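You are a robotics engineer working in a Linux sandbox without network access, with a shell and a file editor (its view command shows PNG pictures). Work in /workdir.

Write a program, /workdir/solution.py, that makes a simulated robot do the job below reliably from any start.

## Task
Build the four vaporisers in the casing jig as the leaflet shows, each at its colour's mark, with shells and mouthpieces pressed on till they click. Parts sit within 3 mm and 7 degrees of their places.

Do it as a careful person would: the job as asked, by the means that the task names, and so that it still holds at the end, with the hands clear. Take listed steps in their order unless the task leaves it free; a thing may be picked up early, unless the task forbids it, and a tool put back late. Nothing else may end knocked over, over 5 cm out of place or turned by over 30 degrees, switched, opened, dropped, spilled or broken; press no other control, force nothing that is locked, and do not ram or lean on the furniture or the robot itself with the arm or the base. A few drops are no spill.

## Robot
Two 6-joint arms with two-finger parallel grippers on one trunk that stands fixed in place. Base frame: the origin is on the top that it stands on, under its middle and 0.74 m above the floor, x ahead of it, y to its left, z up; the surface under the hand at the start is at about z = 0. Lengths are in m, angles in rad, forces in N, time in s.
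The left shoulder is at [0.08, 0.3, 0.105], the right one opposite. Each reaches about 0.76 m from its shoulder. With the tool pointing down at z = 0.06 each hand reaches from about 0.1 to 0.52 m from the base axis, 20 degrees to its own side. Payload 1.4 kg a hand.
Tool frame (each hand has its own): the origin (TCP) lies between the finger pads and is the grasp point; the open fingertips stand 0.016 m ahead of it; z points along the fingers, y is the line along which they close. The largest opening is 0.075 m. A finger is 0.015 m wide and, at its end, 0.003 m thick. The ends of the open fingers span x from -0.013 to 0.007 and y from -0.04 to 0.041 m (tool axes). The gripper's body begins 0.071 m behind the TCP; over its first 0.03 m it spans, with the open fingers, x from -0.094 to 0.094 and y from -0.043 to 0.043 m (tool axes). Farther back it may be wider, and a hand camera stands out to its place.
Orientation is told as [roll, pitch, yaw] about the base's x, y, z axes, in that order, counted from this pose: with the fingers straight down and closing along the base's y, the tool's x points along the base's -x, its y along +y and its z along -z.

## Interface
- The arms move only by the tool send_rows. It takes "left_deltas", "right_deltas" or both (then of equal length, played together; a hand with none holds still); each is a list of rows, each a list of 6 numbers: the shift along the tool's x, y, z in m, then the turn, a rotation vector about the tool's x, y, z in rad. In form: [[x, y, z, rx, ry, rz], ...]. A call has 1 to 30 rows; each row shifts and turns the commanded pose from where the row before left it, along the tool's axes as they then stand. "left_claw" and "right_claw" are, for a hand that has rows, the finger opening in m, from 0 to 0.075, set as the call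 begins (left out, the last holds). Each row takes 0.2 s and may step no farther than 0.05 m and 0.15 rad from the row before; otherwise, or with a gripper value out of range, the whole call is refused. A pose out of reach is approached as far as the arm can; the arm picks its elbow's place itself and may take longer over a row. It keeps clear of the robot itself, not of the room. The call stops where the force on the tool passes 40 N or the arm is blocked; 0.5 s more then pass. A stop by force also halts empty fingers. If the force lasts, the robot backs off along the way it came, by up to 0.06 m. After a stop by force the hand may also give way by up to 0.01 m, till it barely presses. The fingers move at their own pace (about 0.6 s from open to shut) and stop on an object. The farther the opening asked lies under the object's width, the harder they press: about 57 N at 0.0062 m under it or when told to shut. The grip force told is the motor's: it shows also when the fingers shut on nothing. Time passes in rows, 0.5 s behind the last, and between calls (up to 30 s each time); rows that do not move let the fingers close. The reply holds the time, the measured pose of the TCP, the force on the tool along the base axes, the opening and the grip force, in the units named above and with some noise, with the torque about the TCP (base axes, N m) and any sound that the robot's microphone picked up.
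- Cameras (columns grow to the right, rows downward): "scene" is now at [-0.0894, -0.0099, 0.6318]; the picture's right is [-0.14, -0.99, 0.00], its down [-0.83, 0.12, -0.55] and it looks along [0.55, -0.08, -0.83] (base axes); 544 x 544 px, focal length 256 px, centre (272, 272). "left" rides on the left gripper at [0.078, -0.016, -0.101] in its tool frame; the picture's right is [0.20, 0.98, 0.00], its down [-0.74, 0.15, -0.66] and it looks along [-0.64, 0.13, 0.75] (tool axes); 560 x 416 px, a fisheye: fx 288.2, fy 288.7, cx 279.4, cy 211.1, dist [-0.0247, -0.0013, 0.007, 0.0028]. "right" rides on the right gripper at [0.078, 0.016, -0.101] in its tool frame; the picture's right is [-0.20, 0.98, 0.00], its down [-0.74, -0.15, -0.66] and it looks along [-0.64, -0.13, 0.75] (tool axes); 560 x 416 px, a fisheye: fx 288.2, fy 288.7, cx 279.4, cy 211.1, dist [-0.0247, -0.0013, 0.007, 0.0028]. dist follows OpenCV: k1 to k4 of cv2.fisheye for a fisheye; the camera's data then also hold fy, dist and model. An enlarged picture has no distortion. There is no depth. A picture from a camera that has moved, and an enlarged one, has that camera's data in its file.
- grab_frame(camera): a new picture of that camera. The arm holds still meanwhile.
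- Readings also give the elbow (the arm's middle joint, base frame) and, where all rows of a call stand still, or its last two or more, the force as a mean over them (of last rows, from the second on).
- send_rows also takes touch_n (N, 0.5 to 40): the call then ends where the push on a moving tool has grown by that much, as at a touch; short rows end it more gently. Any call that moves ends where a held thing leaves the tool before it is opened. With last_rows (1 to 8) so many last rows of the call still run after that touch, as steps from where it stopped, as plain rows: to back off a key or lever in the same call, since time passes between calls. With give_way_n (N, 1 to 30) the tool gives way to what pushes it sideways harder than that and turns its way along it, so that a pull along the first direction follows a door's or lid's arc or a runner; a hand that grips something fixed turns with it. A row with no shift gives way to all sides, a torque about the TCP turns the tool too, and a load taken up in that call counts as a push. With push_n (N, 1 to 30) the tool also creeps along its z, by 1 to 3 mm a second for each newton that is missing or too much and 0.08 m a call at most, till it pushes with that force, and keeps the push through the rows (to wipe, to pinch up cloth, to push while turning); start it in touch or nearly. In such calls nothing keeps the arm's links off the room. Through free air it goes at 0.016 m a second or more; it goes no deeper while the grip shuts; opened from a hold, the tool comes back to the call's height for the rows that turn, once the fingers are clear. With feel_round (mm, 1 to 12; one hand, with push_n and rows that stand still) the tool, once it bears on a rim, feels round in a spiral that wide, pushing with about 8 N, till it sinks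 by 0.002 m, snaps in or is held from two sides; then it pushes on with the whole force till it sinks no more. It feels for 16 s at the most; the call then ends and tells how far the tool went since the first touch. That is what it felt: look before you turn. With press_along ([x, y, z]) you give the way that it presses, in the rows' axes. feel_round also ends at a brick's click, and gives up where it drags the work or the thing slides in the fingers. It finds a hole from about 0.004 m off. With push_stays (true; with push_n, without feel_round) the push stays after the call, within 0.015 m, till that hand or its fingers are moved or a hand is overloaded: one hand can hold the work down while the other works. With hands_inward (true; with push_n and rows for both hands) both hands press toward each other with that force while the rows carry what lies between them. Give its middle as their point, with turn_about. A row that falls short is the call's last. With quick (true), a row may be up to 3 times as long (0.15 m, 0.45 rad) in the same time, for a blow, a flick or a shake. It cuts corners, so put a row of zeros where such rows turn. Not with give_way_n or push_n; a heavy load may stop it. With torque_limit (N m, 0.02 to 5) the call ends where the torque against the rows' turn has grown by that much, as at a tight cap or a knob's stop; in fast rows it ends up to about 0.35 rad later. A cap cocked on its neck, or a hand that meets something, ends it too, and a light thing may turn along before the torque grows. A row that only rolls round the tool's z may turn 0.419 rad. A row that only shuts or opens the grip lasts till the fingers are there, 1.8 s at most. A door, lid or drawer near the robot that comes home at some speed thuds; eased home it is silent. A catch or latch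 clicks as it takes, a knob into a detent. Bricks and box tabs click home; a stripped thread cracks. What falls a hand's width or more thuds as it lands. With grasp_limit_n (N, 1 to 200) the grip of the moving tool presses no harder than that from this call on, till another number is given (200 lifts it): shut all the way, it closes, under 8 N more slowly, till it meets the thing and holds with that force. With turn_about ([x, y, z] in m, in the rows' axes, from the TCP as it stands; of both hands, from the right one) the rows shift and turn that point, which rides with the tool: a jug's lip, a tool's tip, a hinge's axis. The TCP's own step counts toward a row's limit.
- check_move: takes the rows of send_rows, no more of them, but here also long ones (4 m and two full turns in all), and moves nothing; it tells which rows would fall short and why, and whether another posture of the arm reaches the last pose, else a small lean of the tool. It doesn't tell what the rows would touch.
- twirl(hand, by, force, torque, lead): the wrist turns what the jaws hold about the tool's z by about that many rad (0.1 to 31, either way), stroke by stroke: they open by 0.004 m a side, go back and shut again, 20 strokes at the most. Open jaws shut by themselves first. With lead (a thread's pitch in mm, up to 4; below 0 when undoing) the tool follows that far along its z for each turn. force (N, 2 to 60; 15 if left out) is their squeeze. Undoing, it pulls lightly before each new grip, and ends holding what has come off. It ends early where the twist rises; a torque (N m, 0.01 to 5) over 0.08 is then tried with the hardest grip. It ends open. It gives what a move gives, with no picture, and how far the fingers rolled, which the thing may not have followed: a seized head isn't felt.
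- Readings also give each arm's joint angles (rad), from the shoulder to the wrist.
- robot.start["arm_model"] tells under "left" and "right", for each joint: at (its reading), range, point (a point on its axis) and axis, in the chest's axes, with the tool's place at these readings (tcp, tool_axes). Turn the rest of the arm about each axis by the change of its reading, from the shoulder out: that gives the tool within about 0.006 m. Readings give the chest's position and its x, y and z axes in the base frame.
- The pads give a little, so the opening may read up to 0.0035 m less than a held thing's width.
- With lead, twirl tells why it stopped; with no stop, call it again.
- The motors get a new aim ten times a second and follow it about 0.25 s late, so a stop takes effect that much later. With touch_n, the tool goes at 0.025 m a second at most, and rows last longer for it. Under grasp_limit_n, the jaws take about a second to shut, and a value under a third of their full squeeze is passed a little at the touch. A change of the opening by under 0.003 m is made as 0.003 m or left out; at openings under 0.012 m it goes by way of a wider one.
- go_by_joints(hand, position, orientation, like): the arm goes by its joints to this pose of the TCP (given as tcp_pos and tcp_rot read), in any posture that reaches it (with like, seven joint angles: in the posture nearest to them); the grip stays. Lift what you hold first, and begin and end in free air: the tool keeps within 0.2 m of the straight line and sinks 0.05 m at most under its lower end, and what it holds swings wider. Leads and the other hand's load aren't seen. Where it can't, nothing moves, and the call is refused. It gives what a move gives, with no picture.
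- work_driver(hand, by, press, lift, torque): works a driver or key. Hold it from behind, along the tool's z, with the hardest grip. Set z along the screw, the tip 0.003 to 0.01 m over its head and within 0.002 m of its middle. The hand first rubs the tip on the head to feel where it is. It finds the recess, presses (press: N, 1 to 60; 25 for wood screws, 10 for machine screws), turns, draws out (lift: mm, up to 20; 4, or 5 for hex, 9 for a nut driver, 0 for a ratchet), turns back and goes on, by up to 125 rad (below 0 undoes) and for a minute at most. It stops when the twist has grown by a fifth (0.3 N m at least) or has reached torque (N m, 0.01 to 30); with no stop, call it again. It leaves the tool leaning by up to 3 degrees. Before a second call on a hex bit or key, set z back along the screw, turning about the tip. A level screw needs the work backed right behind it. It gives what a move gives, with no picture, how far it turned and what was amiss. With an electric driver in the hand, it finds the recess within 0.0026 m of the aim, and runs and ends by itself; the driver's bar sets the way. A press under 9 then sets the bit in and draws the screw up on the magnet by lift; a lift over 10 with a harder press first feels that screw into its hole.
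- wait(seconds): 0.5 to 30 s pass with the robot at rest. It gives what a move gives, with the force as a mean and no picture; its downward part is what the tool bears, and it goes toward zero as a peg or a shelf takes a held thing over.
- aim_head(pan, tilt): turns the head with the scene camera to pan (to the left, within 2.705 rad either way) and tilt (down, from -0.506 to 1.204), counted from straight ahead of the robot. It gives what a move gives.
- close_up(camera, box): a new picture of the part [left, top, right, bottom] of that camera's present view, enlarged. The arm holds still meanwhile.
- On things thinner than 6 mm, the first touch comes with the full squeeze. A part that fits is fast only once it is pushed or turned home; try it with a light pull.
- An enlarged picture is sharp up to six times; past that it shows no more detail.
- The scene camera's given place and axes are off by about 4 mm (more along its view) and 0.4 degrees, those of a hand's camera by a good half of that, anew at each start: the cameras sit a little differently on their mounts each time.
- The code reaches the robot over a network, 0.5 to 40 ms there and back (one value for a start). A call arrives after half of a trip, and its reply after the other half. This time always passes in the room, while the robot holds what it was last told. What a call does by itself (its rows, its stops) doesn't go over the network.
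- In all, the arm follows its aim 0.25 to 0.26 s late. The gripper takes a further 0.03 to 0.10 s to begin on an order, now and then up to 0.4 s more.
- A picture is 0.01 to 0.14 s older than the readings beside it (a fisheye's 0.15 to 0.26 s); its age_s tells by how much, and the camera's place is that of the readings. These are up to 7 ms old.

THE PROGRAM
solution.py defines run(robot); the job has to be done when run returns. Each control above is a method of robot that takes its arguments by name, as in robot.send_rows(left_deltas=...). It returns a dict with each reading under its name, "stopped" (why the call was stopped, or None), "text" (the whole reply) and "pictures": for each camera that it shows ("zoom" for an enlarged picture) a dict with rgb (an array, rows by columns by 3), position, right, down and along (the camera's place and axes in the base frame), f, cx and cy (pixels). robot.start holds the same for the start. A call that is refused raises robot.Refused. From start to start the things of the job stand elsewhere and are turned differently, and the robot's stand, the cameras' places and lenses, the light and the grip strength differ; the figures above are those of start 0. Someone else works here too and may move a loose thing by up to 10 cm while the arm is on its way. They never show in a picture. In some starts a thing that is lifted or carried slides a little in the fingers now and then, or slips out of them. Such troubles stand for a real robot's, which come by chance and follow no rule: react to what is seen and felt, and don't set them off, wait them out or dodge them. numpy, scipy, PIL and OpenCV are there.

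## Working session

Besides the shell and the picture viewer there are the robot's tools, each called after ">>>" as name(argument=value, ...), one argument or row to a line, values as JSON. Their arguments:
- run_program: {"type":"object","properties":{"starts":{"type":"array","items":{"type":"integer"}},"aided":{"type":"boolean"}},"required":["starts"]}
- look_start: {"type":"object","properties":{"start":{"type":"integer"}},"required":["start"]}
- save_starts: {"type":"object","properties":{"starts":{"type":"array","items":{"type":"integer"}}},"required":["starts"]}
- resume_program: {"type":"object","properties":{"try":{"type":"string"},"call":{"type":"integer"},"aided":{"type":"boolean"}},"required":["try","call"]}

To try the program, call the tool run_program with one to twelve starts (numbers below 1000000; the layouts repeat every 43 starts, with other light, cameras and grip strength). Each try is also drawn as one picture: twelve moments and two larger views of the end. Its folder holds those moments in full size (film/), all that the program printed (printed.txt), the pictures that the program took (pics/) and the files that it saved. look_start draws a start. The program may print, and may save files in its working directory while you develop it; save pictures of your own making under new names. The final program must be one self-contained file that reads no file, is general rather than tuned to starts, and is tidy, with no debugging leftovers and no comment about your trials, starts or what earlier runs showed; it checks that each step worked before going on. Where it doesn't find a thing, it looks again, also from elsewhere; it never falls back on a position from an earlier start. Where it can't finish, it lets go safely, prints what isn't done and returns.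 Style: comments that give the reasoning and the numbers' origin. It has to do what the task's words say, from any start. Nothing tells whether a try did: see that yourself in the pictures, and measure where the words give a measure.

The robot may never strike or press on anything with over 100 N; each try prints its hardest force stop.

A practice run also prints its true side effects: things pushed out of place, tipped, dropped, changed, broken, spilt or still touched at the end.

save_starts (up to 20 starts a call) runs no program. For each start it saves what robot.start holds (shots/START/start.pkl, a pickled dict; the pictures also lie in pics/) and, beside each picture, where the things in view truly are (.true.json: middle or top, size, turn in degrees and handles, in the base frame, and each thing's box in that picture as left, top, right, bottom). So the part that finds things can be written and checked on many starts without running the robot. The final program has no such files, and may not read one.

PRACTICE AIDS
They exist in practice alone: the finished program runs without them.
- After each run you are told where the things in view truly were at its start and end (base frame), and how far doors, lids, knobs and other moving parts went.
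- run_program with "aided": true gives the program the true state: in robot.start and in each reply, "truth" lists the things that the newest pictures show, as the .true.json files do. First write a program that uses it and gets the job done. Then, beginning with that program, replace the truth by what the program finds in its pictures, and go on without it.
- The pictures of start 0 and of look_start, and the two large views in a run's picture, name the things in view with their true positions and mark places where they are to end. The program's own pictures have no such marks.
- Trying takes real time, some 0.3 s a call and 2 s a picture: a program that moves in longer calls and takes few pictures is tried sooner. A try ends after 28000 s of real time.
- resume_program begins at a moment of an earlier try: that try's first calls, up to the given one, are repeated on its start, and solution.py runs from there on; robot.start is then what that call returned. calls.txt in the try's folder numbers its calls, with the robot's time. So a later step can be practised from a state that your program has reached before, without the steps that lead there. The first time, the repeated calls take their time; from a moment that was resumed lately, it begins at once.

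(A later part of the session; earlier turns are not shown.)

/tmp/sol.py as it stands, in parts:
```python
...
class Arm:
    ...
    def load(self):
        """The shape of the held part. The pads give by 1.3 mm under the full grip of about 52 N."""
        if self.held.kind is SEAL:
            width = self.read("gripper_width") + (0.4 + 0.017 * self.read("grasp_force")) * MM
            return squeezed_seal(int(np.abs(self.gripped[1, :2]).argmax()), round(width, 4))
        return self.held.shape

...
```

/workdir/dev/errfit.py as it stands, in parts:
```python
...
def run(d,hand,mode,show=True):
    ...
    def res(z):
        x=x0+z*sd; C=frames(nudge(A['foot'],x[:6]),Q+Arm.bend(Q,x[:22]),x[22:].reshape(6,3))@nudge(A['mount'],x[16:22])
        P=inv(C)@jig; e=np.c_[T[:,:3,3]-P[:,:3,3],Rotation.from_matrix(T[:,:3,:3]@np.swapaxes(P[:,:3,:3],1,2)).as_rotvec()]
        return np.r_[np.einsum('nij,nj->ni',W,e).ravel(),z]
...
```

```bash
cd /workdir; cat src/a_geom.py src/b_shape.py src/c_parts.py
```

```text
import functools
import itertools
import re

import cv2
import numpy as np
from scipy.sparse.csgraph import dijkstra
from scipy.spatial import ConvexHull
from scipy.spatial.distance import cdist
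from scipy.spatial.transform import Rotation
import devlog as dev  # DEV

# ---------------------------------------------------------------------------
# Geometry. Poses are 4x4 matrices; lengths in m, angles in rad.
# ---------------------------------------------------------------------------
MM = 0.001
DEG = np.pi / 180
UP = np.array([0.0, 0.0, 1.0])
DOWN = np.diag([-1.0, 1.0, -1.0])  # the tool's axes at roll = pitch = yaw = 0


def norm(v):
    return float(np.sqrt(np.dot(v, v)))


def unit(v):
    return v / (np.linalg.norm(v, axis=-1, keepdims=True) + 1e-12)


def wrap(angle, period=2 * np.pi):
    return (angle + period / 2) % period - period / 2


def skew(v):
    return np.array([[0, -v[2], v[1]], [v[2], 0, -v[0]], [-v[1], v[0], 0]])


def rot(v):
    """Rotation matrix of a rotation vector."""
    return cv2.Rodrigues(np.array(v, float))[0]


def rotvec(R):
    return Rotation.from_matrix(R).as_rotvec()


def rx(a):
    c, s = np.cos(a), np.sin(a)
    return np.array([[1, 0, 0], [0, c, -s], [0, s, c]])


def ry(a):
    c, s = np.cos(a), np.sin(a)
    return np.array([[c, 0, s], [0, 1, 0], [-s, 0, c]])


def rz(a):
    c, s = np.cos(a), np.sin(a)
    return np.array([[c, -s, 0], [s, c, 0], [0, 0, 1]])


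def pose(R=None, p=(0, 0, 0)):
    T = np.eye(4)
    if R is not None:
        T[:3, :3] = R
    T[:3, 3] = p
    return T


HALF_TURN = pose(rz(np.pi))


def shift(x=0.0, y=0.0, z=0.0):
    return pose(None, (x, y, z))


def inv(T):
    return pose(T[:3, :3].T, -T[:3, :3].T @ T[:3, 3])


def apply(T, P):
    return np.asarray(P) @ T[:3, :3].T + T[:3, 3]


def nudge(T, d):
    """T shifted by d[:3] and turned about its own origin by d[3:], both in the outer axes."""
    return pose(rot(d[3:]) @ T[:3, :3], T[:3, 3] + d[:3])


def gap(A, B):
    """The nudge that takes pose A to pose B."""
    return np.r_[B[:3, 3] - A[:3, 3], rotvec(B[:3, :3] @ A[:3, :3].T)]


def within(A, B, point, distance, degrees):
    """Whether two poses of a thing agree, at a point of it."""
    d = gap(A @ shift(*point), B @ shift(*point))
    return norm(d[:3]) < distance and norm(d[3:]) < degrees * DEG


def turn6(R):
    """R as it acts on a nudge."""
    return np.kron(np.eye(2), R)


def spread(shifts, turns, R=None):
    """Covariance of a nudge from its deviations in mm and degrees, along the axes R."""
    S = np.diag(np.r_[np.ones(3) * shifts * MM, np.ones(3) * turns * DEG] ** 2)
    return S if R is None else turn6(R) @ S @ turn6(R).T


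def ramp(x, lo, hi):
    return np.clip((x - lo) / (hi - lo), 0, 1)
from a_geom import *  # DEV


# ---------------------------------------------------------------------------
# Shapes: every thing is a union of painted convex pieces.
# ---------------------------------------------------------------------------
BENCH, RED, YELLOW, BLUE, PURPLE, WHITE, BLACK, MIXED, LIGHT = range(9)
COLOURS = {RED: "red", YELLOW: "yellow", BLUE: "blue", PURPLE: "purple"}


def ring(z, length, width, radius=0.0, x=0.0, y=0.0):
    """Corner points (m) of a rounded rectangle given in mm."""
    arc = np.linspace(0, np.pi / 2, 7 if radius > 4.5 else 4 if radius > 0 else 1)
    points = []
    for k, (sx, sy) in enumerate(((1, 1), (-1, 1), (-1, -1), (1, -1))):
        for a in arc + k * np.pi / 2:
            points.append((x + sx * (length / 2 - radius) + radius * np.cos(a),
                           y + sy * (width / 2 - radius) + radius * np.sin(a), z))
    return np.array(points) * MM


def along_edges(A, B, spacing):
    """Evenly spaced points on the segments A-B, with the index of each one's segment."""
    counts = np.maximum(1, np.round(np.linalg.norm(B - A, axis=1) / spacing)).astype(int)
    index = np.repeat(np.arange(len(A)), counts)
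    part = np.concatenate([(np.arange(n) + 0.5) / n for n in counts])[:, None]
    return A[index] + part * (B - A)[index], index


class Piece:
    """The convex hull of some points. A rough piece fills space, but its edges are not sought."""

    def __init__(self, paint, *points, dark=False, rough=False):
        self.paint, self.dark, self.rough = paint, dark, rough
        hull = ConvexHull(np.vstack(points))
        self.corners = hull.points[hull.vertices]
        self.middle, self.span = self.corners.mean(0), (self.corners[:, 2].min(), self.corners[:, 2].max())
        self.planes = np.unique(hull.equations.round(6), axis=0)
        normals = hull.equations[:, :3]
        edges = [(*np.delete(hull.simplices[i], k), i, j)
                 for i, row in enumerate(hull.neighbors) for k, j in enumerate(row)
                 if i < j and normals[i] @ normals[j] < 0.9995]
        a, b, i, j = np.array(edges).T
        self.edges = hull.points[a], hull.points[b], normals[i], normals[j]

    def scaled(self, scale):
        piece = Piece(self.paint, self.corners * scale, dark=self.dark, rough=self.rough)
        a, b, n1, n2 = self.edges
        piece.edges = a * scale, b * scale, unit(n1 / scale), unit(n2 / scale)
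        return piece


class Shape:
    """Pieces, and points on their edges that a picture can be searched for."""

    def __init__(self, pieces, spacing=2 * MM):
        self.pieces = pieces
        self.corners = np.vstack([p.corners for p in pieces])
        self.low, self.high = self.corners.min(0), self.corners.max(0)
        self.centre = (self.low + self.high) / 2
        self.radius = np.linalg.norm(self.corners - self.centre, axis=1).max()
        A, B, n1, n2 = (np.vstack(column) for column in zip(*(p.edges for p in pieces)))
        self.points, i = along_edges(A, B, spacing)
        self.tangents, self.n1, self.n2 = unit(B - A)[i], n1[i], n2[i]
        self.crease = np.abs((self.n1 * self.n2).sum(1) - 0.9) > 0.0999
        self.exact = np.repeat([not p.rough for p in pieces], [len(p.edges[0]) for p in pieces])[i]
        self.planes = np.vstack([p.planes for p in pieces])
        self.first = np.cumsum([0] + [len(p.planes) for p in pieces[:-1]])
        self.paints = np.array([p.paint for p in pieces])

    def hit(self, T, rays):
        """Depth and piece where rays from the origin first meet the shape at pose T."""
        eye = inv(T)[:3, 3]
        slope = (rays @ T[:3, :3] @ self.planes[:, :3].T).astype(np.float32)
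        height = (self.planes[:, :3] @ eye + self.planes[:, 3]).astype(np.float32)
        t = -height / np.where(np.abs(slope) < 1e-9, np.float32(1e-9), slope)
        enter = np.maximum.reduceat(np.where(slope < 0, t, -np.inf), self.first, axis=1)
        leave = np.minimum.reduceat(np.where(slope >= 0, t, np.inf), self.first, axis=1)
        enter[(enter > leave) | (enter < 0)] = np.inf
        nearest = enter.argmin(1)
        return enter[np.arange(len(rays)), nearest], nearest

    def distance(self, P):
        """Signed distance of points from the shape; a little too small beside corners."""
        heights = P @ self.planes[:, :3].T + self.planes[:, 3]
        return np.maximum.reduceat(heights, self.first, axis=1).min(1)


def block(paint, z0, z1, *outline, rough=False, **place):
    return Piece(paint, ring(z0, *outline, **place), ring(z1, *outline, **place), rough=rough)


def filler(z0, z1, *outline, **place):
    return block(MIXED, z0, z1, *outline, rough=True, **place)


def hollow(paint, z, *outline, facing=1, deep=0.0):
    """The mouth of a hollow in a face at height z: a dark film, with its edge `deep` down a chamfer."""
    piece = Piece(paint, ring(z - 0.03, *outline), ring(z + 0.03, *outline), dark=True)
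    edge = ring(z - facing * deep, *outline)
    normal = np.tile(facing * UP, (len(edge), 1))
    piece.edges = edge, np.roll(edge, 1, 0), normal, normal
    return piece
from b_shape import *  # DEV

# ---------------------------------------------------------------------------
# The things of the job. Sizes are in mm, measured from their outlines in enlarged pictures.
# A part's origin is the middle of its underside as built, z up, x along its length.
# ---------------------------------------------------------------------------
BODY = (38, 24, 9)  # length, width and corner radius of cap, shell and mouthpiece
BORE = (33.9, 19.8, 7)  # the shell's inside
SPIGOT = (33.6, 19.5, 6.7)  # what cap and mouthpiece push into the shell
BOSS = (16, 9.6, 2.9)  # on top of the seal
LENGTH, BAND = 73.2, 64.5  # of the shell, and the middle of its white band


def inset(outline, by):
    return tuple(size - k * by for size, k in zip(outline, (2, 2, 1)))


def cap_shape(paint):
    return Shape([Piece(paint, ring(0, *inset(BODY, 0.7)), ring(0.6, *BODY), ring(9.9, *BODY)),
                  Piece(paint, ring(9.9, *SPIGOT), ring(15.9, *SPIGOT), ring(17.4, *inset(SPIGOT, 1))),
                  hollow(paint, 17.4, 29, 14, 1.8, deep=1.4)])


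def shell_shape(paint):
    return Shape([block(paint, 0, BAND - 2.6, *BODY), block(WHITE, BAND - 2.6, BAND + 2.6, *BODY),
                  block(paint, BAND + 2.6, LENGTH, *BODY),
                  hollow(paint, LENGTH, *BORE, deep=0.8), hollow(paint, 0, *BORE, facing=-1, deep=0.8)])


@functools.lru_cache
def open_shell(paint):
    """The shell as a tube, through whose mouth the seal can be seen."""
    rings = [ring(z, *outline)[np.arange(28) % 7 % 2 == 0] for z in (0, LENGTH) for outline in (BODY, BORE)]
    return Shape([Piece(paint, *(r[[k - 1, k]] for r in rings), rough=True) for k in range(16)], spacing=1)


def mouthpiece_shape(paint):
    root, tip = (23.6, 11.1, 5), (22.8, 10.5, 5)
    return Shape([Piece(paint, ring(0, *inset(SPIGOT, 1.1)), ring(1.1, *SPIGOT), ring(5, *SPIGOT)),
                  Piece(paint, ring(5, *BODY), ring(12.7, *BODY), ring(19.3, *root)),
                  Piece(paint, ring(19.3, *root), ring(30.1, *tip), ring(31.5, *inset(tip, 1.4))),
                  hollow(paint, 0, 26, 13, 4, facing=-1), hollow(BLACK, 31.5, 8.1, 2.8, 1.3)])


def core_shape(_):
    """Battery towards -x, circuit board towards +x, pad and pin on top. The cell between
    battery and pad mirrors whatever is near, so it has no paint."""
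    pad, battery = (31.5, 18.4, 8), (21.3, 13.1, 1.6)
    return Shape([Piece(WHITE, ring(38, *pad), ring(69.6, *pad), ring(70.5, *inset(pad, 0.9))),
                  Piece(BLUE, ring(3.4, *inset(battery, 1), x=-1.7), ring(4.4, *battery, x=-1.7),
                        ring(20.5, *battery, x=-1.7), ring(21.5, *inset(battery, 1), x=-1.7)),
                  filler(21.5, 38, 21.8, 13, 6, x=-1.1), block(BLACK, 0, 38, 1, 12.1, x=12.2),
                  block(WHITE, 70.5, 80, 2.3, 2.3, 1.1), hollow(WHITE, 70.5, 9.2, 9.2, 4.5)])


def seal_shape(_):
    return Shape([block(WHITE, 0, 2.9, 32.2, 18.4, 6.8),
                  Piece(WHITE, ring(2.9, *BOSS), ring(13.1, *BOSS), ring(13.6, *inset(BOSS, 0.5))),
                  hollow(BLACK, 13.6, 3.4, 3.4, 1.65)], spacing=1.5 * MM)


@functools.lru_cache
def squeezed_seal(axis, width):
    """A seal that is gripped by its boss gives all over, by as much as the boss does."""
    scale = np.where(np.arange(3) == axis, min(width / MM / BOSS[axis], 1), 1)
    return Shape([piece.scaled(scale) for piece in seal_shape(WHITE).pieces], spacing=1.5 * MM)


PITCH = 62  # from nest to nest
PLATE = 6  # the jig's top
NEST = 5.9  # a nest's rim over the plate


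def jig_shape():
    """x runs from the red to the purple nest, y away from the marks; z = 0 is the bench.
    The plate's sides mirror the mat, so only its top has edges."""
    pieces = [block(WHITE, PLATE - 0.1, PLATE, 263.2, 71.5, y=-6.05), filler(0, PLATE - 0.1, 263.2, 71.5, y=-6.05)]
    for k, colour in enumerate(COLOURS):
        x = (k - 1.5) * PITCH
        pieces += [block(BLACK, PLATE, PLATE + NEST, 52.1, 38.05, 4.3, x=x),
                   filler(PLATE + NEST, PLATE + NEST + 0.05, 41, 27, 10, x=x),
                   block(colour, PLATE - 0.1, PLATE + 0.05, 36, 12.9, x=x, y=-30.5)]
    return Shape(pieces, spacing=3 * MM)


JIG = jig_shape()

# Sections through a finger: z, x from, x to, inner and outer face counted from the opening.
FINGER = [(16, -7.2, 5.5, -0.1, 2.8), (-11.1, -30.9, 5.2, 0.85, 7.9), (-46, -62.3, 4.9, 3.0, 22.8),
          (-56, -94, 4.9, 3.5, 26), (-75, -94, 4.9, 3.5, 26)]


def fingers_shape(opening):
    """The gripper as its own camera sees it, in the tool's frame."""
    pieces = [filler(-100, -71, 112, 90, x=-38)]
    for side in (1, -1):
        cuts = [np.array([(x, side * (opening / MM / 2 + y), z) for x in (x0, x1) for y in (y0, y1)]) * MM
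                for z, x0, x1, y0, y1 in FINGER]
        pieces += [Piece(BLACK, *cuts[:2]), Piece(BLACK, *cuts[1:3]), Piece(MIXED, *cuts[2:], rough=True)]
    shape = Shape(pieces); shape.opening = float(opening); return shape  # DEV
    return Shape(pieces)


RACK = Shape([block(BLACK, 0, 4, 244, 40)]
             + [block(BLACK, 4, 20, 42, 28, 3, x=(k - 1.5) * PITCH) for k in range(4)], spacing=3 * MM)
LEAFLET = Shape([Piece(WHITE, ring(0, 424, 190, y=95), ring(258, 424, 4, y=152))], spacing=6 * MM)
LID_HANDLE = block(BLUE, 90, 111.3, 15.3, 55.2, 4)
LID = Shape([LID_HANDLE, filler(0, 92, 118, 200)], spacing=6 * MM)
POLE_FOOT = Shape([block(MIXED, 0, 45, 110, 110, 54)], spacing=1)
ARM_FOOT = Shape([block(MIXED, 0, 135, 72, 72, 30, x=4)], spacing=1)
UPPER_ARM = Shape([block(MIXED, 10, 300, 80, 80, 15)], spacing=1)
ARM_PLATE = Shape([block(BLACK, 0, 3, 72, 204)], spacing=1)


class Kind:
    """A kind of part; heights are in mm, angles in degrees.

    level: the height of its underside over the jig's plate when it is built in.
    rise: how far over that it clears what it goes onto; lips: the heights at which it can catch on an edge.
    rests: the ways it may be found, as (turn from upright, how usual).
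    downs: how else than upright it may be set down, as (tilt that it rests at, tilt that it is let go at, cost).
    lean: the most that the tool may lean to build it in; lever: how far beside it the wrist may then be.
    drop: it may be let fall from so far over its place. squeeze: the grip, in N.
    """

    def __init__(self, name, build, level, rise, lips, rests, downs, lean=31, lever=30, drop=0, squeeze=200, clicks=False):
        self.name, self.level, self.rise, self.lips = name, level * MM, rise * MM, np.array(lips) * MM
        self.coloured, self.symmetric = build not in (core_shape, seal_shape), build is not core_shape
        self.shapes = {paint: build(paint) for paint in (COLOURS if self.coloured else [WHITE])}
        self.centre = next(iter(self.shapes.values())).centre
        self.rests = [(np.eye(3), 1.0)] + rests
        self.ways_down = [(np.eye(3), 0.0, 0.3 * (not self.symmetric))] + [
            (rx(sign * rest * DEG), sign * (tilt - rest) * DEG, cost) for rest, tilt, cost in downs for sign in (1, -1)]
        self.lean, self.lever, self.drop = lean * DEG, lever * MM, drop * MM
        self.squeeze, self.clicks = squeeze, clicks


def sides(turn, degrees, weight):
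    return [(turn(sign * degrees * DEG), weight) for sign in (1, -1)]


# Near the bench the hand can swing through little more than 80 degrees, so a low part is
# turned up by letting it go on an edge: cap and seal fall upright from as far as 60 degrees.
FLAT_DOWNS = [(0, 15, 0.75), (0, 30, 1.5), (0, 45, 2.25)]
CAP = Kind("end cap", cap_shape, 0, NEST, [NEST], [(rx(np.pi), 0.5), (rx(90 * DEG), 0.4)],
           FLAT_DOWNS + [(90, 100, 2)], lean=50, lever=150, drop=4.5)
CORE = Kind("core", core_shape, 3, 14.4, [14.4], sides(rx, 86, 1) + sides(rx, 69, 0.9) + sides(ry, 86, 0.8)
            + sides(ry, 67, 0.9), [(86, 86, 0)], lean=60, lever=100)
SHELL = Kind("shell", shell_shape, 10, 73, [63.5, 7.4], [(rx(90 * DEG), 1), (ry(90 * DEG), 0.5), (rx(np.pi), 0.6)],
             [(90, 90, 0)], clicks=True)
SEAL = Kind("top seal", seal_shape, 73.5, 9.7, [9.7], [(rx(np.pi), 0.4), (rx(110 * DEG), 0.5)],
            FLAT_DOWNS + [(110, 110, 2)], lever=150, drop=4.5, squeeze=10)
MOUTHPIECE = Kind("mouthpiece", mouthpiece_shape, 78.2, 8.9, [5], [(rx(111 * DEG), 1), (rx(np.pi), 0.4)],
                  [(0, 12, 0.6), (0, 24, 1.2), (111, 111, 0)], clicks=True)
STEPS = (CAP, CORE, SHELL, SEAL, MOUTHPIECE)  # the leaflet's order


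class Thing:
    """Something on the bench, at pose T."""

    def __init__(self, name, shape, T):
        self.name, self.shape, self.T = name, shape, T

    @property
    def middle(self):
        return apply(self.T, self.shape.centre)


class Part(Thing):
    """A part of the job. T is None while it is not known where it is."""

    def __init__(self, kind, colour):
        self.kind, self.paint = kind, colour if kind.coloured else WHITE
        super().__init__(f"{COLOURS[colour]} {kind.name}" if kind.coloured else kind.name, kind.shapes[self.paint], None)
        self.doubt = None  # the covariance of T
        self.last_seen = None  # where it was when it was lost
        self.unseen = 1.0  # for each cell of the bench, the odds that it was overlooked there since then
        self.failed = []  # the (arm, grip) pairs that went wrong
        self.clicked = False

    def lose(self, where=None):
        self.last_seen, self.T, self.unseen = self.middle if where is None else where, None, 1.0


def new_parts():
    return [Part(kind, colour) for kind in STEPS for colour in COLOURS]
```

```bash
cd /workdir; export OMP_NUM_THREADS=1 OPENBLAS_NUM_THREADS=1; sed -i 's/P=inv(C)@jig/P=np.linalg.inv(C)@jig/' dev/errfit.py; timeout 500 python3 dev/errfit.py
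```

```text
_start6 r     n 41 swing 27..78 cost 58 foot [-16.1   2.2   1.4] [ 0.1 -0.9 -0.1] offs [-0.2 -0.   0.2 -4.2 -1.7 -2.4] links [ 0. -0.  0. -0.  0.  0.]
_start6 r r   n 41 swing 27..78 cost 58 foot [-16.1   2.3   1.4] [ 0.1 -0.9 -0.1] offs [-0.2 -0.   0.2 -4.2 -1.7 -2.4] links [-0.1 -0.   0.  -0.   0.  -0. ]
_start6 r l   n 41 swing 27..78 cost 56 foot [-16.2   2.3   2. ] [ 0.1 -0.9 -0.1] offs [-0.2  0.  -0.4 -3.6 -1.6 -2.4] links [ 1.4 -0.3  3.3 -0.6  0.1  0.4]
_start6 r Fj  n 41 swing 27..78 cost 62 foot [-15.9   2.2   1.4] [ 0.1 -0.9 -0.1] offs [-0.2 -0.1  0.3 -4.2 -1.7 -2.4] links [ 0. -0.  0. -0.  0.  0.]
_start5 r     n 83 swing -26..64 cost 72 foot [20.8 -4.1 -1.3] [ 0.1 -1.1  0.1] offs [0.2 0.2 0.4 1.8 1.3 0.8] links [-0.  0.  0. -0.  0. -0.]
_start5 r r   n 83 swing -26..64 cost 72 foot [20.9 -4.1 -1.3] [ 0.1 -1.   0.1] offs [0.2 0.4 0.2 1.8 1.3 0.8] links [-0.7 -0.   0.  -0.   0.  -0. ]
_start5 r l   n 83 swing -26..64 cost 72 foot [20.9 -4.1 -0.9] [ 0.1 -1.   0.1] offs [0.2 0.5 0.2 1.7 1.3 0.8] links [-0.1 -0.1 -0.5 -0.2  1.2  0.4]
_start5 r Fj  n 83 swing -26..64 cost 79 foot [20.8 -4.1 -1.3] [ 0.1 -1.1  0.1] offs [0.2 0.2 0.4 1.8 1.3 0.8] links [-0.  0.  0. -0.  0.  0.]
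start11 l     n 28 swing -75..-9 cost 34 foot [-12.6   0.1  -0.3] [ 0.2 -0.6  0. ] offs [ 0.1 -0.7  0.  -2.6  1.7 -1. ] links [-0. -0.  0. -0. -0. -0.]
start11 l r   n 28 swing -75..-9 cost 34 foot [-12.3  -0.2  -0.4] [ 0.2 -0.6  0. ] offs [ 0.1 -0.5 -0.1 -2.6  1.8 -1. ] links [-0.9 -0.   0.  -0.  -0.  -0. ]
start11 l l   n 28 swing -75..-9 cost 31 foot [-12.6  -0.7  -1.1] [ 0.2 -0.6  0. ] offs [ 0.1 -0.5 -0.3 -2.4  1.7 -0.9] links [-1.3 -2.2  2.  -0.5 -2.1 -3.1]
start11 l Fj  n 28 swing -75..-9 cost 37 foot [-12.2   0.   -0.5] [ 0.2 -0.6  0. ] offs [ 0.  -0.8  0.1 -2.6  1.7 -1.1] links [-0. -0.  0. -0. -0. -0.]
start10 r     n 33 swing 29..80 cost 69 foot [11.5 -5.4 -3.4] [-0.3 -0.7  0.1] offs [ 0.3 -0.1 -0.4  2.7  0.7 -0.3] links [ 0. -0.  0. -0.  0. -0.]
start10 r r   n 33 swing 29..80 cost 69 foot [11.8 -5.  -3.4] [-0.3 -0.7  0.1] offs [ 0.3  0.  -0.4  2.7  0.7 -0.3] links [-0.9 -0.   0.  -0.   0.   0. ]
start10 r l   n 33 swing 29..80 cost 66 foot [11.  -4.9 -2.2] [-0.3 -0.7  0.1] offs [ 0.2 -0.1  0.2  2.1  0.7 -0.4] links [ 2.9 -1.  -1.7 -1.7  2.  -0.8]
start10 r Fj  n 33 swing 29..80 cost 72 foot [11.3 -5.3 -3.5] [-0.3 -0.7  0.1] offs [ 0.3 -0.1 -0.4  2.7  0.7 -0.3] links [-0. -0.  0. -0.  0.  0.]
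start12 l     n 59 swing -73..-1 cost 90 foot [-10.3  -4.6  -0.8] [ 0.1 -0.5  0. ] offs [ 0.1 -1.4  0.3 -3.1 -0.6  2.1] links [-0. -0.  0. -0. -0. -0.]
start12 l r   n 59 swing -73..-1 cost 90 foot [-10.   -4.6  -0.8] [ 0.1 -0.4  0. ] offs [ 0.1 -1.3  0.2 -3.2 -0.6  2.1] links [-0.7 -0.  -0.  -0.  -0.   0. ]
start12 l l   n 59 swing -73..-1 cost 86 foot [-10.6  -5.   -1.4] [ 0.1 -0.5  0.1] offs [ 0.2 -1.2 -0.3 -2.7 -0.6  2.2] links [-0.7 -1.3  2.3 -0.1 -1.5 -2.3]
start12 l Fj  n 59 swing -73..-1 cost 92 foot [-10.1  -4.6  -0.9] [ 0.1 -0.4  0. ] offs [ 0.1 -1.5  0.3 -3.2 -0.6  2.1] links [-0. -0.  0. -0. -0. -0.]
```

```bash
cd /workdir; export OMP_NUM_THREADS=1 OPENBLAS_NUM_THREADS=1; cat dev/why2.py; python3 dev/why2.py 022_start11/ck0145.pkl 'blue end cap' 0 10; grep -E "MOVE|REPLAN|TROUBLE|   [!?] |CK" runs/022_start11/dev.txt | sed -n 1,50p | cut -c1-260; cat dev/exp_body.py
```

```text
"""why2.py CK 'part name' [k]: what blocks the grips on a part"""
import sys,glob,time; sys.path[:0]=['/workdir/src','/workdir/dev']
import devlog as dev
from j_job import *
job=dev.load('/workdir/runs/'+sys.argv[1])[0]
for a in job.arms: a.barred=np.zeros((0,6))
part=[p for p in job.parts if p.name==sys.argv[2]][int(sys.argv[3]) if len(sys.argv)>3 else 0]
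print(part.middle*1e3,'tilt',np.degrees(np.arccos(part.T[2,2])),'yaw',np.degrees(np.arctan2(part.T[1,0],part.T[0,0])))
P=job.planner(part); G=P.grips
for arm in job.arms:
    print(arm.hand,dev.six(arm.errors[:6]),arm.errors[6:12]/DEG)
    idx=np.flatnonzero(P.above_bench(part.T)); tool=part.T@G.G[idx]
    Q=joints_for(arm.foot,np.array([tool,tool@shift(z=-BACK/3),tool@shift(z=-BACK),shift(z=LIFT)@tool]))
    s=arm.strain(Q); print(' above bench',len(idx),'kinematic by stop',np.isfinite(s).sum(1),'all',np.isfinite(s).all(0).sum())
    ok=np.isfinite(s).all(0); idx,Q,s=idx[ok],Q[:,ok],s[:,ok].max(0)
    hand=hand_balls(G.width[idx]+2*2.2*MM,arm.side); B=arm_balls(arm.foot,Q,hand); S=P.spaces[arm]
    things=room_among(P.things,B[...,2:,:]).min(-1).min(0); feet=room_among(FEET,B[...,2:,:]).min(-1).min(0)
    robot=S.from_robot(B).min(0); guard=S.from_robot(arm_balls(arm.read_foot,arm.as_read(Q),hand),5*MM).min(0)
    worst=np.min([things,feet,robot,guard],0); seen=set()
    for k in np.argsort(-worst):
        i=idx[k]
        if G.family[i] in seen: continue
        seen.add(G.family[i])
        print('  %4d w%.1f h%.0f lean %3.0f cost %.1f strain %.1f'%(i,G.width[i]*1e3,G.height[i]*1e3,np.degrees(G.lean[i]),G.cost[i],s[k]),Q[0,k].round(2),'things %.0f feet %.0f robot %.0f guard %.0f'%tuple(1e3*x[k] for x in(things,feet,robot,guard)))
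        if len(seen)>=int(sys.argv[4]) if len(sys.argv)>4 else len(seen)>=8: break
[ -3.28 209.1    8.74] tilt 0.09850778060651506 yaw 76.61473255234094
left (-13.3 1.2 -0.3)mm (0.4 -0.5 -0.0)deg [-0.02 -0.42 -0.64 -2.09  1.72 -1.06]
 above bench 544 kinematic by stop [319 315 288 316] all 284
   913 w36.4 h8 lean  36 cost 1.8 strain 1.4 [-2.37  0.28  2.26  1.22 -0.13  0.18] things 11 feet 11 robot 12 guard 4
   911 w36.4 h8 lean  30 cost 1.8 strain 1.4 [-2.36  0.16  2.31  1.17 -0.12  0.2 ] things 11 feet 11 robot 2 guard 2
  1177 w34.0 h14 lean   6 cost 4.1 strain 1.4 [-2.21 -0.62  2.61  1.06  0.06  0.64] things 15 feet 8 robot -4 guard -3
  1179 w34.0 h14 lean   0 cost 4.1 strain 1.4 [-2.29 -0.5   2.57  1.06  0.    0.56] things 15 feet 13 robot -5 guard -1
  1263 w32.1 h14 lean  24 cost 4.3 strain 1.4 [-2.34  0.03  2.35  1.16 -0.1   0.23] things 13 feet 12 robot -5 guard 1
  1185 w34.0 h14 lean  18 cost 4.1 strain 2.0 [-2.45 -0.13  2.44  1.12 -0.12  0.39] things 15 feet 15 robot -5 guard -0
   421 w38.9 h8 lean   0 cost 1.2 strain 1.6 [-2.36 -0.52  2.61  1.04  0.    0.75] things 19 feet 19 robot 5 guard -7
  1105 w34.6 h14 lean   6 cost 3.8 strain 2.1 [-2.45 -0.42  2.55  1.08 -0.06  0.66] things 20 feet 20 robot 13 guard -7
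  1181 w34.0 h14 lean   6 cost 4.1 strain 1.5 [-2.36 -0.38  2.53  1.07 -0.05  0.49] things 15 feet 15 robot -7 guard -1
  1183 w34.0 h14 lean  12 cost 4.1 strain 1.8 [-2.41 -0.25  2.48  1.09 -0.09  0.44] things 15 feet 15 robot -7 guard -1
right (-13.1 -4.7 -0.1)mm (-0.6 -0.7 -0.1)deg [-0.3  -0.33 -0.25 -1.76 -0.82  2.19]
 above bench 544 kinematic by stop [124 113  94  96] all 91
   976 w19.5 h14 lean  36 cost 2.2 strain 1.0 [1.72 0.58 1.52 0.44 0.21 0.32] things 13 feet 0 robot 0 guard -3
   978 w19.5 h14 lean  30 cost 2.2 strain 1.0 [1.71 0.66 1.34 0.63 0.17 0.33] things 13 feet -1 robot 6 guard -5
   980 w19.5 h14 lean  24 cost 2.2 strain 1.0 [1.69 0.77 1.14 0.83 0.13 0.33] things 13 feet -2 robot -9 guard -10
    46 w24.0 h8 lean  42 cost -0.4 strain 1.0 [1.74 0.53 1.69 0.22 0.25 0.31] things 8 feet -2 robot -11 guard -4
  1246 w32.1 h14 lean  24 cost 4.3 strain 1.3 [1.73 0.96 0.76 1.24 0.38 1.14] things 13 feet -3 robot -9 guard -13
  1205 w32.1 h14 lean  36 cost 4.3 strain 0.9 [ 1.6   0.6   1.48  0.48 -0.31 -0.43] things 8 feet -12 robot -6 guard -13
  1207 w32.1 h14 lean  30 cost 4.3 strain 0.9 [ 1.62  0.68  1.31  0.67 -0.25 -0.44] things 8 feet -14 robot -6 guard -13
  1055 w34.6 h14 lean  30 cost 3.8 strain 0.8 [ 1.58  0.83  1.03  1.   -0.46 -1.  ] things 11 feet -12 robot -13 guard -16
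  1015 w33.7 h14 lean  36 cost 2.6 strain 0.8 [ 1.53  0.94  0.84  1.2  -0.63 -1.33] things 13 feet -13 robot -12 guard -16
  1131 w34.0 h14 lean  30 cost 4.1 strain 0.8 [ 1.6   0.74  1.2   0.8  -0.37 -0.71] things 8 feet -14 robot -11 guard -17
  83  148    CK 50 stock
  83  186 MOVE yellow end cap right cost -0.0 width 24 height 8 lean 12 final
 122  213    CK 62 hover yellow end cap
 132  229    CK 74 built yellow end cap
 132  257 MOVE purple end cap right cost 0.0 width 24 height 8 lean 6 final
 166  283    CK 84 hover purple end cap
 176  301    CK 96 built purple end cap
 176  325 MOVE red end cap left cost -0.2 width 24 height 8 lean 0 final
 215  361    CK 109 hover red end cap
 227  381    CK 124 built red end cap
 227  405 MOVE blue end cap right cost 8.2 width 20 height 14 lean 30 final
 253  436    ? right hand would fall short: row 14, 15 (row 14: the arm would meet the robot's body; short by 0.031 m and 0.0 rad; no clear posture reaches the last pose from here) 15
 253  477 MOVE blue end cap left cost 6.8 width 36 height 8 lean 36 via tilt 15 at [162. -96.]
 291  507    ? left hand would fall short: row 16 (row 16: the arm would meet the robot's body; short by 0.019 m and 0.0 rad; no clear posture reaches the last pose from here) 16
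 291  508 TROUBLE no end cap that is still needed can be gripped
 309  522    CK 145 stock
 309  547 MOVE blue end cap left cost 8.5 width 36 height 8 lean 30 via tilt 0 at [160. -95.]
 336  581    ? left hand would fall short: row 17 (row 17: the arm would meet the robot's body; short by 0.017 m and 0.0 rad; no clear posture reaches the last pose from here) 17
 336  609 MOVE blue end cap right cost 9.6 width 20 height 14 lean 30 final
 370  634    ? right hand would fall short: row 23 (row 23: the arm would meet the robot's body; short by 0.016 m and 0.0 rad; no clear posture reaches the last pose from here) 24
 370  688 MOVE blue end cap left cost 9.3 width 36 height 8 lean 36 via tilt 15 at [162. -96.]
 406  734 TROUBLE no free way for the left arm
 424  751    CK 165 stock
 424  809 MOVE blue end cap left cost 10.8 width 36 height 8 lean 36 via tilt 15 at [162. -96.]
 424  855    ? left hand would fall short: row 16 (row 16: the arm would meet the robot's body; short by 0.017 m and 0.0 rad; no clear posture reaches the last pose from here; it does with the tool turned by [-0.122 16
 424  855 TROUBLE no end cap that is still needed can be gripped
 462  880    CK 181 stock
 462  920 MOVE blue end cap left cost 11.8 width 36 height 8 lean 36 via tilt 15 at [162. -96.]
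 462  966    ? left hand would fall short: row 24 (row 24: the arm would meet the robot's body; short by 0.025 m and 0.0 rad; no clear posture reaches the last pose from here) 24
 462  967 TROUBLE no end cap that is still needed can be gripped
 503 1011    CK 197 stock
 503 1051 MOVE blue end cap left cost 11.1 width 36 height 8 lean 36 via tilt 15 at [162. -96.]
 503 1082    ? left hand would fall short: row 20, 21 (row 20: the arm would meet the robot's body; short by 0.017 m and 0.0 rad; no clear posture reaches the last pose from here) 21
 503 1083 TROUBLE no end cap that is still needed can be gripped
 543 1104    CK 213 stock
 543 1111 MOVE core left cost 0.0 width 18 height 57 lean 12 final
 562 1135    CK 224 hover core
 580 1165    CK 245 built core
 580 1173 MOVE core right cost 0.0 width 18 height 57 lean 12 final
 603 1197    CK 259 hover core
 621 1227    CK 280 built core
 621 1233 MOVE core right cost 0.1 width 18 height 57 lean 6 final
 636 1249    CK 290 hover core
 652 1273    CK 308 built core
 657 1284    CK 320 stock
 657 1293 MOVE red shell left cost 3.0 width 38 height 66 lean 54 via tilt 0 at [415. 235.]
 683 1317    CK 331 over place red shell
 690 1335 MOVE red shell left cost 0.5 width 24 height 60 lean 12 final
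 712 1354    CK 351 hover red shell
 735 1392    ! heard: snap
from j_job import *
import pickle,time
def run(robot):
    job=Job(robot); job.unfold(); rng=np.random.default_rng(dev.start_number())
    k=dev.start_number()%2; arm=job.arms[k]; other=job.arms[1-k]
    for a in job.arms: a.errors[:]=0
    n=len(LINK_BALLS); hand=hand_balls(0.04,arm.side); hand=hand[np.r_[0:98:3,98:len(hand)]]
    plate=Shape([block(MIXED,0,55,90,220),block(MIXED,0,150,100,110)],spacing=1)
    own=[Thing('',plate,shift(*arm.read_foot[:2,3]))]; oth=[Thing('',plate,shift(*other.read_foot[:2,3]))]
    parked=arm_balls(other,PARKED,BODY_BALLS)
    def dist(X,Y): return (np.linalg.norm(X[...,:,None,:3]-Y[...,None,:,:3],axis=-1)-X[...,:,None,3]-Y[...,None,:,3]).min((-1,-2))
    def clear(Q):
        B=arm_balls(arm,Q,hand)
        return np.stack([room_among(own,B[:,n-3:]).min(1),dist(B[:,n-3:],B[:,:3]),dist(B,POLE_BALLS)-0.015,np.minimum(room_among(oth,B).min(1),dist(B,parked))-0.005],1),(B[...,2]-B[...,3]).min(1)
    out=[]; t0=time.time(); start=joints_for(arm.read_foot,arm.aim)
    while time.time()-t0<420:
        Q=rng.uniform(LOWEST,HIGHEST,(12000,6)); T=link_frames(arm.read_foot,Q)[-1]; P=T[:,:3,3]
        Q=Q[(P[:,2]>0.005)&(P[:,2]<0.14)&(P[:,0]>-0.05)&(T[:,2,2]<0.0)][:500]
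        c,floor=clear(Q); cat=c.argmin(1)
        for which,quota in enumerate((12,4,4,4)):
            for q in Q[(cat==which)&(c.min(1)<-0.025)&(c.min(1)>-0.06)&(floor>-0.01)][:quota]:
                S=np.clip(q+unit(rng.normal(size=(40,6)))/REACH*0.075,LOWEST,HIGHEST); cs,fs=clear(S)
                good=np.flatnonzero((cs.min(1)>0.012)&(fs>-0.01))
                for s in S[good[:3]]:
                    lead=np.linspace(start,s,15)
                    if clear(lead)[0].min()<0.010: continue
                    W=np.vstack([np.linspace(start,s,7)[1:],np.linspace(s,q,25)[1:]])
                    try: text=robot.check_move(**arm.rows(link_frames(arm.read_foot,W)[-1]))['text']
                    except robot.Refused as e: text='REFUSED '+str(e)
                    out.append((arm.hand,W,text,which)); break
    pickle.dump(out,open('body.pkl','wb')); print(len(out),np.bincount([o[3] for o in out]))
```

```bash
cd /workdir; ls runs/022_start11 | head -30; ls runs/022_start11/film; cat dev/guard.py; cat dev/guardtest.py
```

```text
calls.txt
ck0050.pkl
ck0062.pkl
ck0074.pkl
ck0084.pkl
ck0096.pkl
ck0109.pkl
ck0124.pkl
ck0145.pkl
ck0165.pkl
ck0181.pkl
ck0197.pkl
ck0213.pkl
ck0224.pkl
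ck0245.pkl
ck0259.pkl
ck0280.pkl
ck0290.pkl
ck0308.pkl
ck0320.pkl
ck0331.pkl
ck0351.pkl
ck0379.pkl
ck0393.pkl
ck0415.pkl
ck0444.pkl
ck0455.pkl
ck0480.pkl
ck0500.pkl
ck0530.pkl
00_0s.png
01_49s.png
02_74s.png
03_156s.png
04_250s.png
05_424s.png
06_497s.png
07_657s.png
08_906s.png
09_1104s.png
10_1223s.png
11_1330s.png
import sys,pickle,re,glob,collections; sys.path[:0]=['/workdir/dev','/workdir/src']
from g_plan import *
np.set_printoptions(precision=2,suppress=True,linewidth=200)
class A: pass
def arm_(side):
    a=A(); a.foot=shift(.06,.3*side,.105); a.side=side; return a
def data():
    """(side, free postures, first refused or None, why, category)"""
    out=[]
    for f in sorted(glob.glob('/workdir/runs/020_start*/body.pkl'))+sorted(glob.glob('/workdir/runs/017_start*/body.pkl')):
        for h,W,t,*c in pickle.load(open(f,'rb')):
            if t.startswith('REF'): continue
            m=re.search(r'\(row (\d+): ([a-zA-Z \']+)',t); k=int(m.group(1))-1 if m else len(W)
            if k<7 and c: 
                if k>0: out.append((1 if h=='left' else -1,W[:k],None,'early',c[0]))
                continue
            out.append((1 if h=='left' else -1,W[max(0,k-8):k],W[k] if m else None,m.group(2) if m else '',c[0] if c else 9))
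    return out
if __name__=='__main__':
    D=data(); print(collections.Counter((d[4],d[3]) for d in D))
    # carve: mirror everything to the left side; own foot and the other's foot separately
    for name,ysign in (('own',1),('other',-1)):
        pts=[]
        for side,F,bad,why,c in D:
            B=arm_balls(arm_(side),F[-4:],hand_balls(0.04,side))[:,(7 if ysign>0 else 0):].reshape(-1,4)*[1,side*ysign,1,1]
            pts.append(B[(np.abs(B[:,0]-0.06)<0.16)&(np.abs(B[:,1]-0.3)<0.22)&(B[:,2]<0.3)])
        B=np.vstack(pts); print(name,len(B))
        xs,ys,zs=np.arange(-0.06,0.18,0.004),np.arange(0.1,0.5,0.004),np.arange(0,0.24,0.004)
        V=np.zeros((len(xs),len(ys),len(zs)),bool)
        for x,y,z,r in B:
            r=max(r,0.003); i,j,k=[np.flatnonzero(np.abs(a-c)<=r) for a,c in ((xs,x),(ys,y),(zs,z))]
            if len(i) and len(j) and len(k): V[np.ix_(i,j,k)]|=((xs[i]-x)[:,None,None]**2+(ys[j]-y)[None,:,None]**2+(zs[k]-z)[None,None]**2)<=r*r
        ims=[]
        for z in (0.012,0.024,0.036,0.048,0.06,0.08,0.1,0.12,0.14,0.18):
            im=cv2.resize((V[::-1,::-1,int(round(z/0.004))]*200+30).astype('u1'),None,fx=3,fy=3,interpolation=0); im=cv2.cvtColor(im,cv2.COLOR_GRAY2BGR)
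            def px(x,y): return int((0.5-y)/0.004*3),int((0.18-x)/0.004*3)
            cv2.rectangle(im,px(0.096,0.402),px(0.024,0.198),(0,0,255)); cv2.putText(im,'%s z%.0f'%(name,z*1e3),(2,14),0,0.5,(255,0,0)); ims.append(im)
        cv2.imwrite(f'/tmp/{name}.png',np.vstack([np.hstack(ims[:5]),np.hstack(ims[5:])]))
    cv2.imwrite('/tmp/m.png',np.vstack([cv2.imread('/tmp/own.png'),cv2.imread('/tmp/other.png')]))
import sys; sys.path[:0]=['/workdir/dev','/workdir/src']
from guard import *
D=[d for d in data() if d[2] is not None and len(d[1]) and norm((d[2]-d[1][-1])*REACH)<0.012]
g=collections.defaultdict(list)
for side,F,bad,why,c in D:
    a,o=arm_(side),arm_(-side); S=Space(a,o,[]); B=arm_balls(a.foot,(bad+F[-1])/2,hand_balls(0.04,side))
    g[c].append((S.from_robot(B,5*MM)/MM+6,S.from_robot(B)/MM+6,room_among(FEET,B[2:]).min()/MM))
for c in sorted(g):
    v=np.array(g[c]); print(c,len(v),*[np.percentile(x,[1,5,16,50,84,95,99]).round(0) for x in v.T])
```

View /workdir/runs/022_start11/film/04_250s.png

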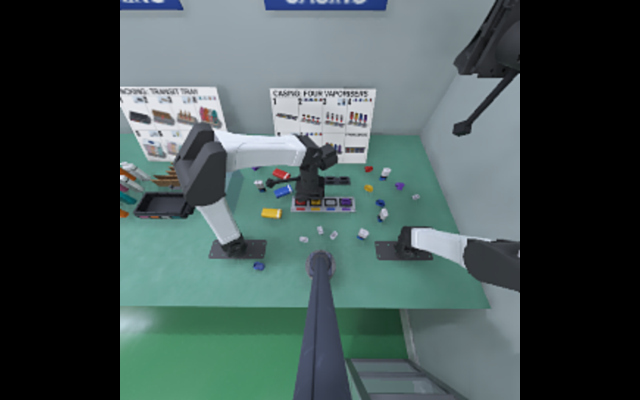

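```bash
cd /workdir; ls shots | tr '\n' ' '; ls shots/0 shots/0/pics; python3 - <<'E'
import json,glob,numpy as np,cv2
im=np.full((760,1300,3),255,'u1')
def px(x,y): return int(650-y*1000),int(620-x*1000)
seen=set()
n=0
for d in sorted(glob.glob('/workdir/shots/*')):
    s=int(d.split('/')[-1])
    if s%43 in seen: continue
    seen.add(s%43); pts={}
    for f in glob.glob(d+'/pics/*.true.json'):
        J=json.load(open(f)); J=J if isinstance(J,list) else J.get('things',J.get('truth'))
        for t in J:
            c=t.get('centre') or t.get('middle') or t.get('top')
            pts[tuple(np.round(c,3))]=t['name']
    for c,name in pts.items():
        if any(k in name for k in('cap','core','shell','seal','mouth')):
            cv2.circle(im,px(c[0],c[1]),3,(0,0,200),-1); n+=1
            if c[0]<0.07: print(s,name,c, 'r=%.3f'%np.hypot(c[0]-0.06,abs(c[1])-0.3))
        elif 'jig' in name: cv2.drawMarker(im,px(c[0],c[1]),(200,0,0))
for s in(1,-1): cv2.rectangle(im,px(0.096,s*0.402),px(0.024,s*0.198),(0,0,0))
cv2.circle(im,px(0.005,0),55,(0,0,0)); cv2.imwrite('/tmp/m.png',im); print(n,sorted(seen))
E
```

```text
0 1 10 11 12 13 14 15 16 17 18 19 2 3 4 5 6 7 8 9 shots/0:
pics
start.pkl

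shots/0/pics:
000_left.json
000_left.png
000_left.true.json
000_right.json
000_right.png
000_right.true.json
000_scene.json
000_scene.png
000_scene.true.json
11 blue end cap (np.float64(0.001), np.float64(0.212), np.float64(0.009)) r=0.106
14 padded core (np.float64(0.031), np.float64(-0.079), np.float64(0.04)) r=0.223
18 blue end cap (np.float64(0.041), np.float64(-0.151), np.float64(0.009)) r=0.150
6 top seal (np.float64(-0.001), np.float64(-0.194), np.float64(0.007)) r=0.122
320 [0, 1, 2, 3, 4, 5, 6, 7, 8, 9, 10, 11, 12, 13, 14, 15, 16, 17, 18, 19]
```

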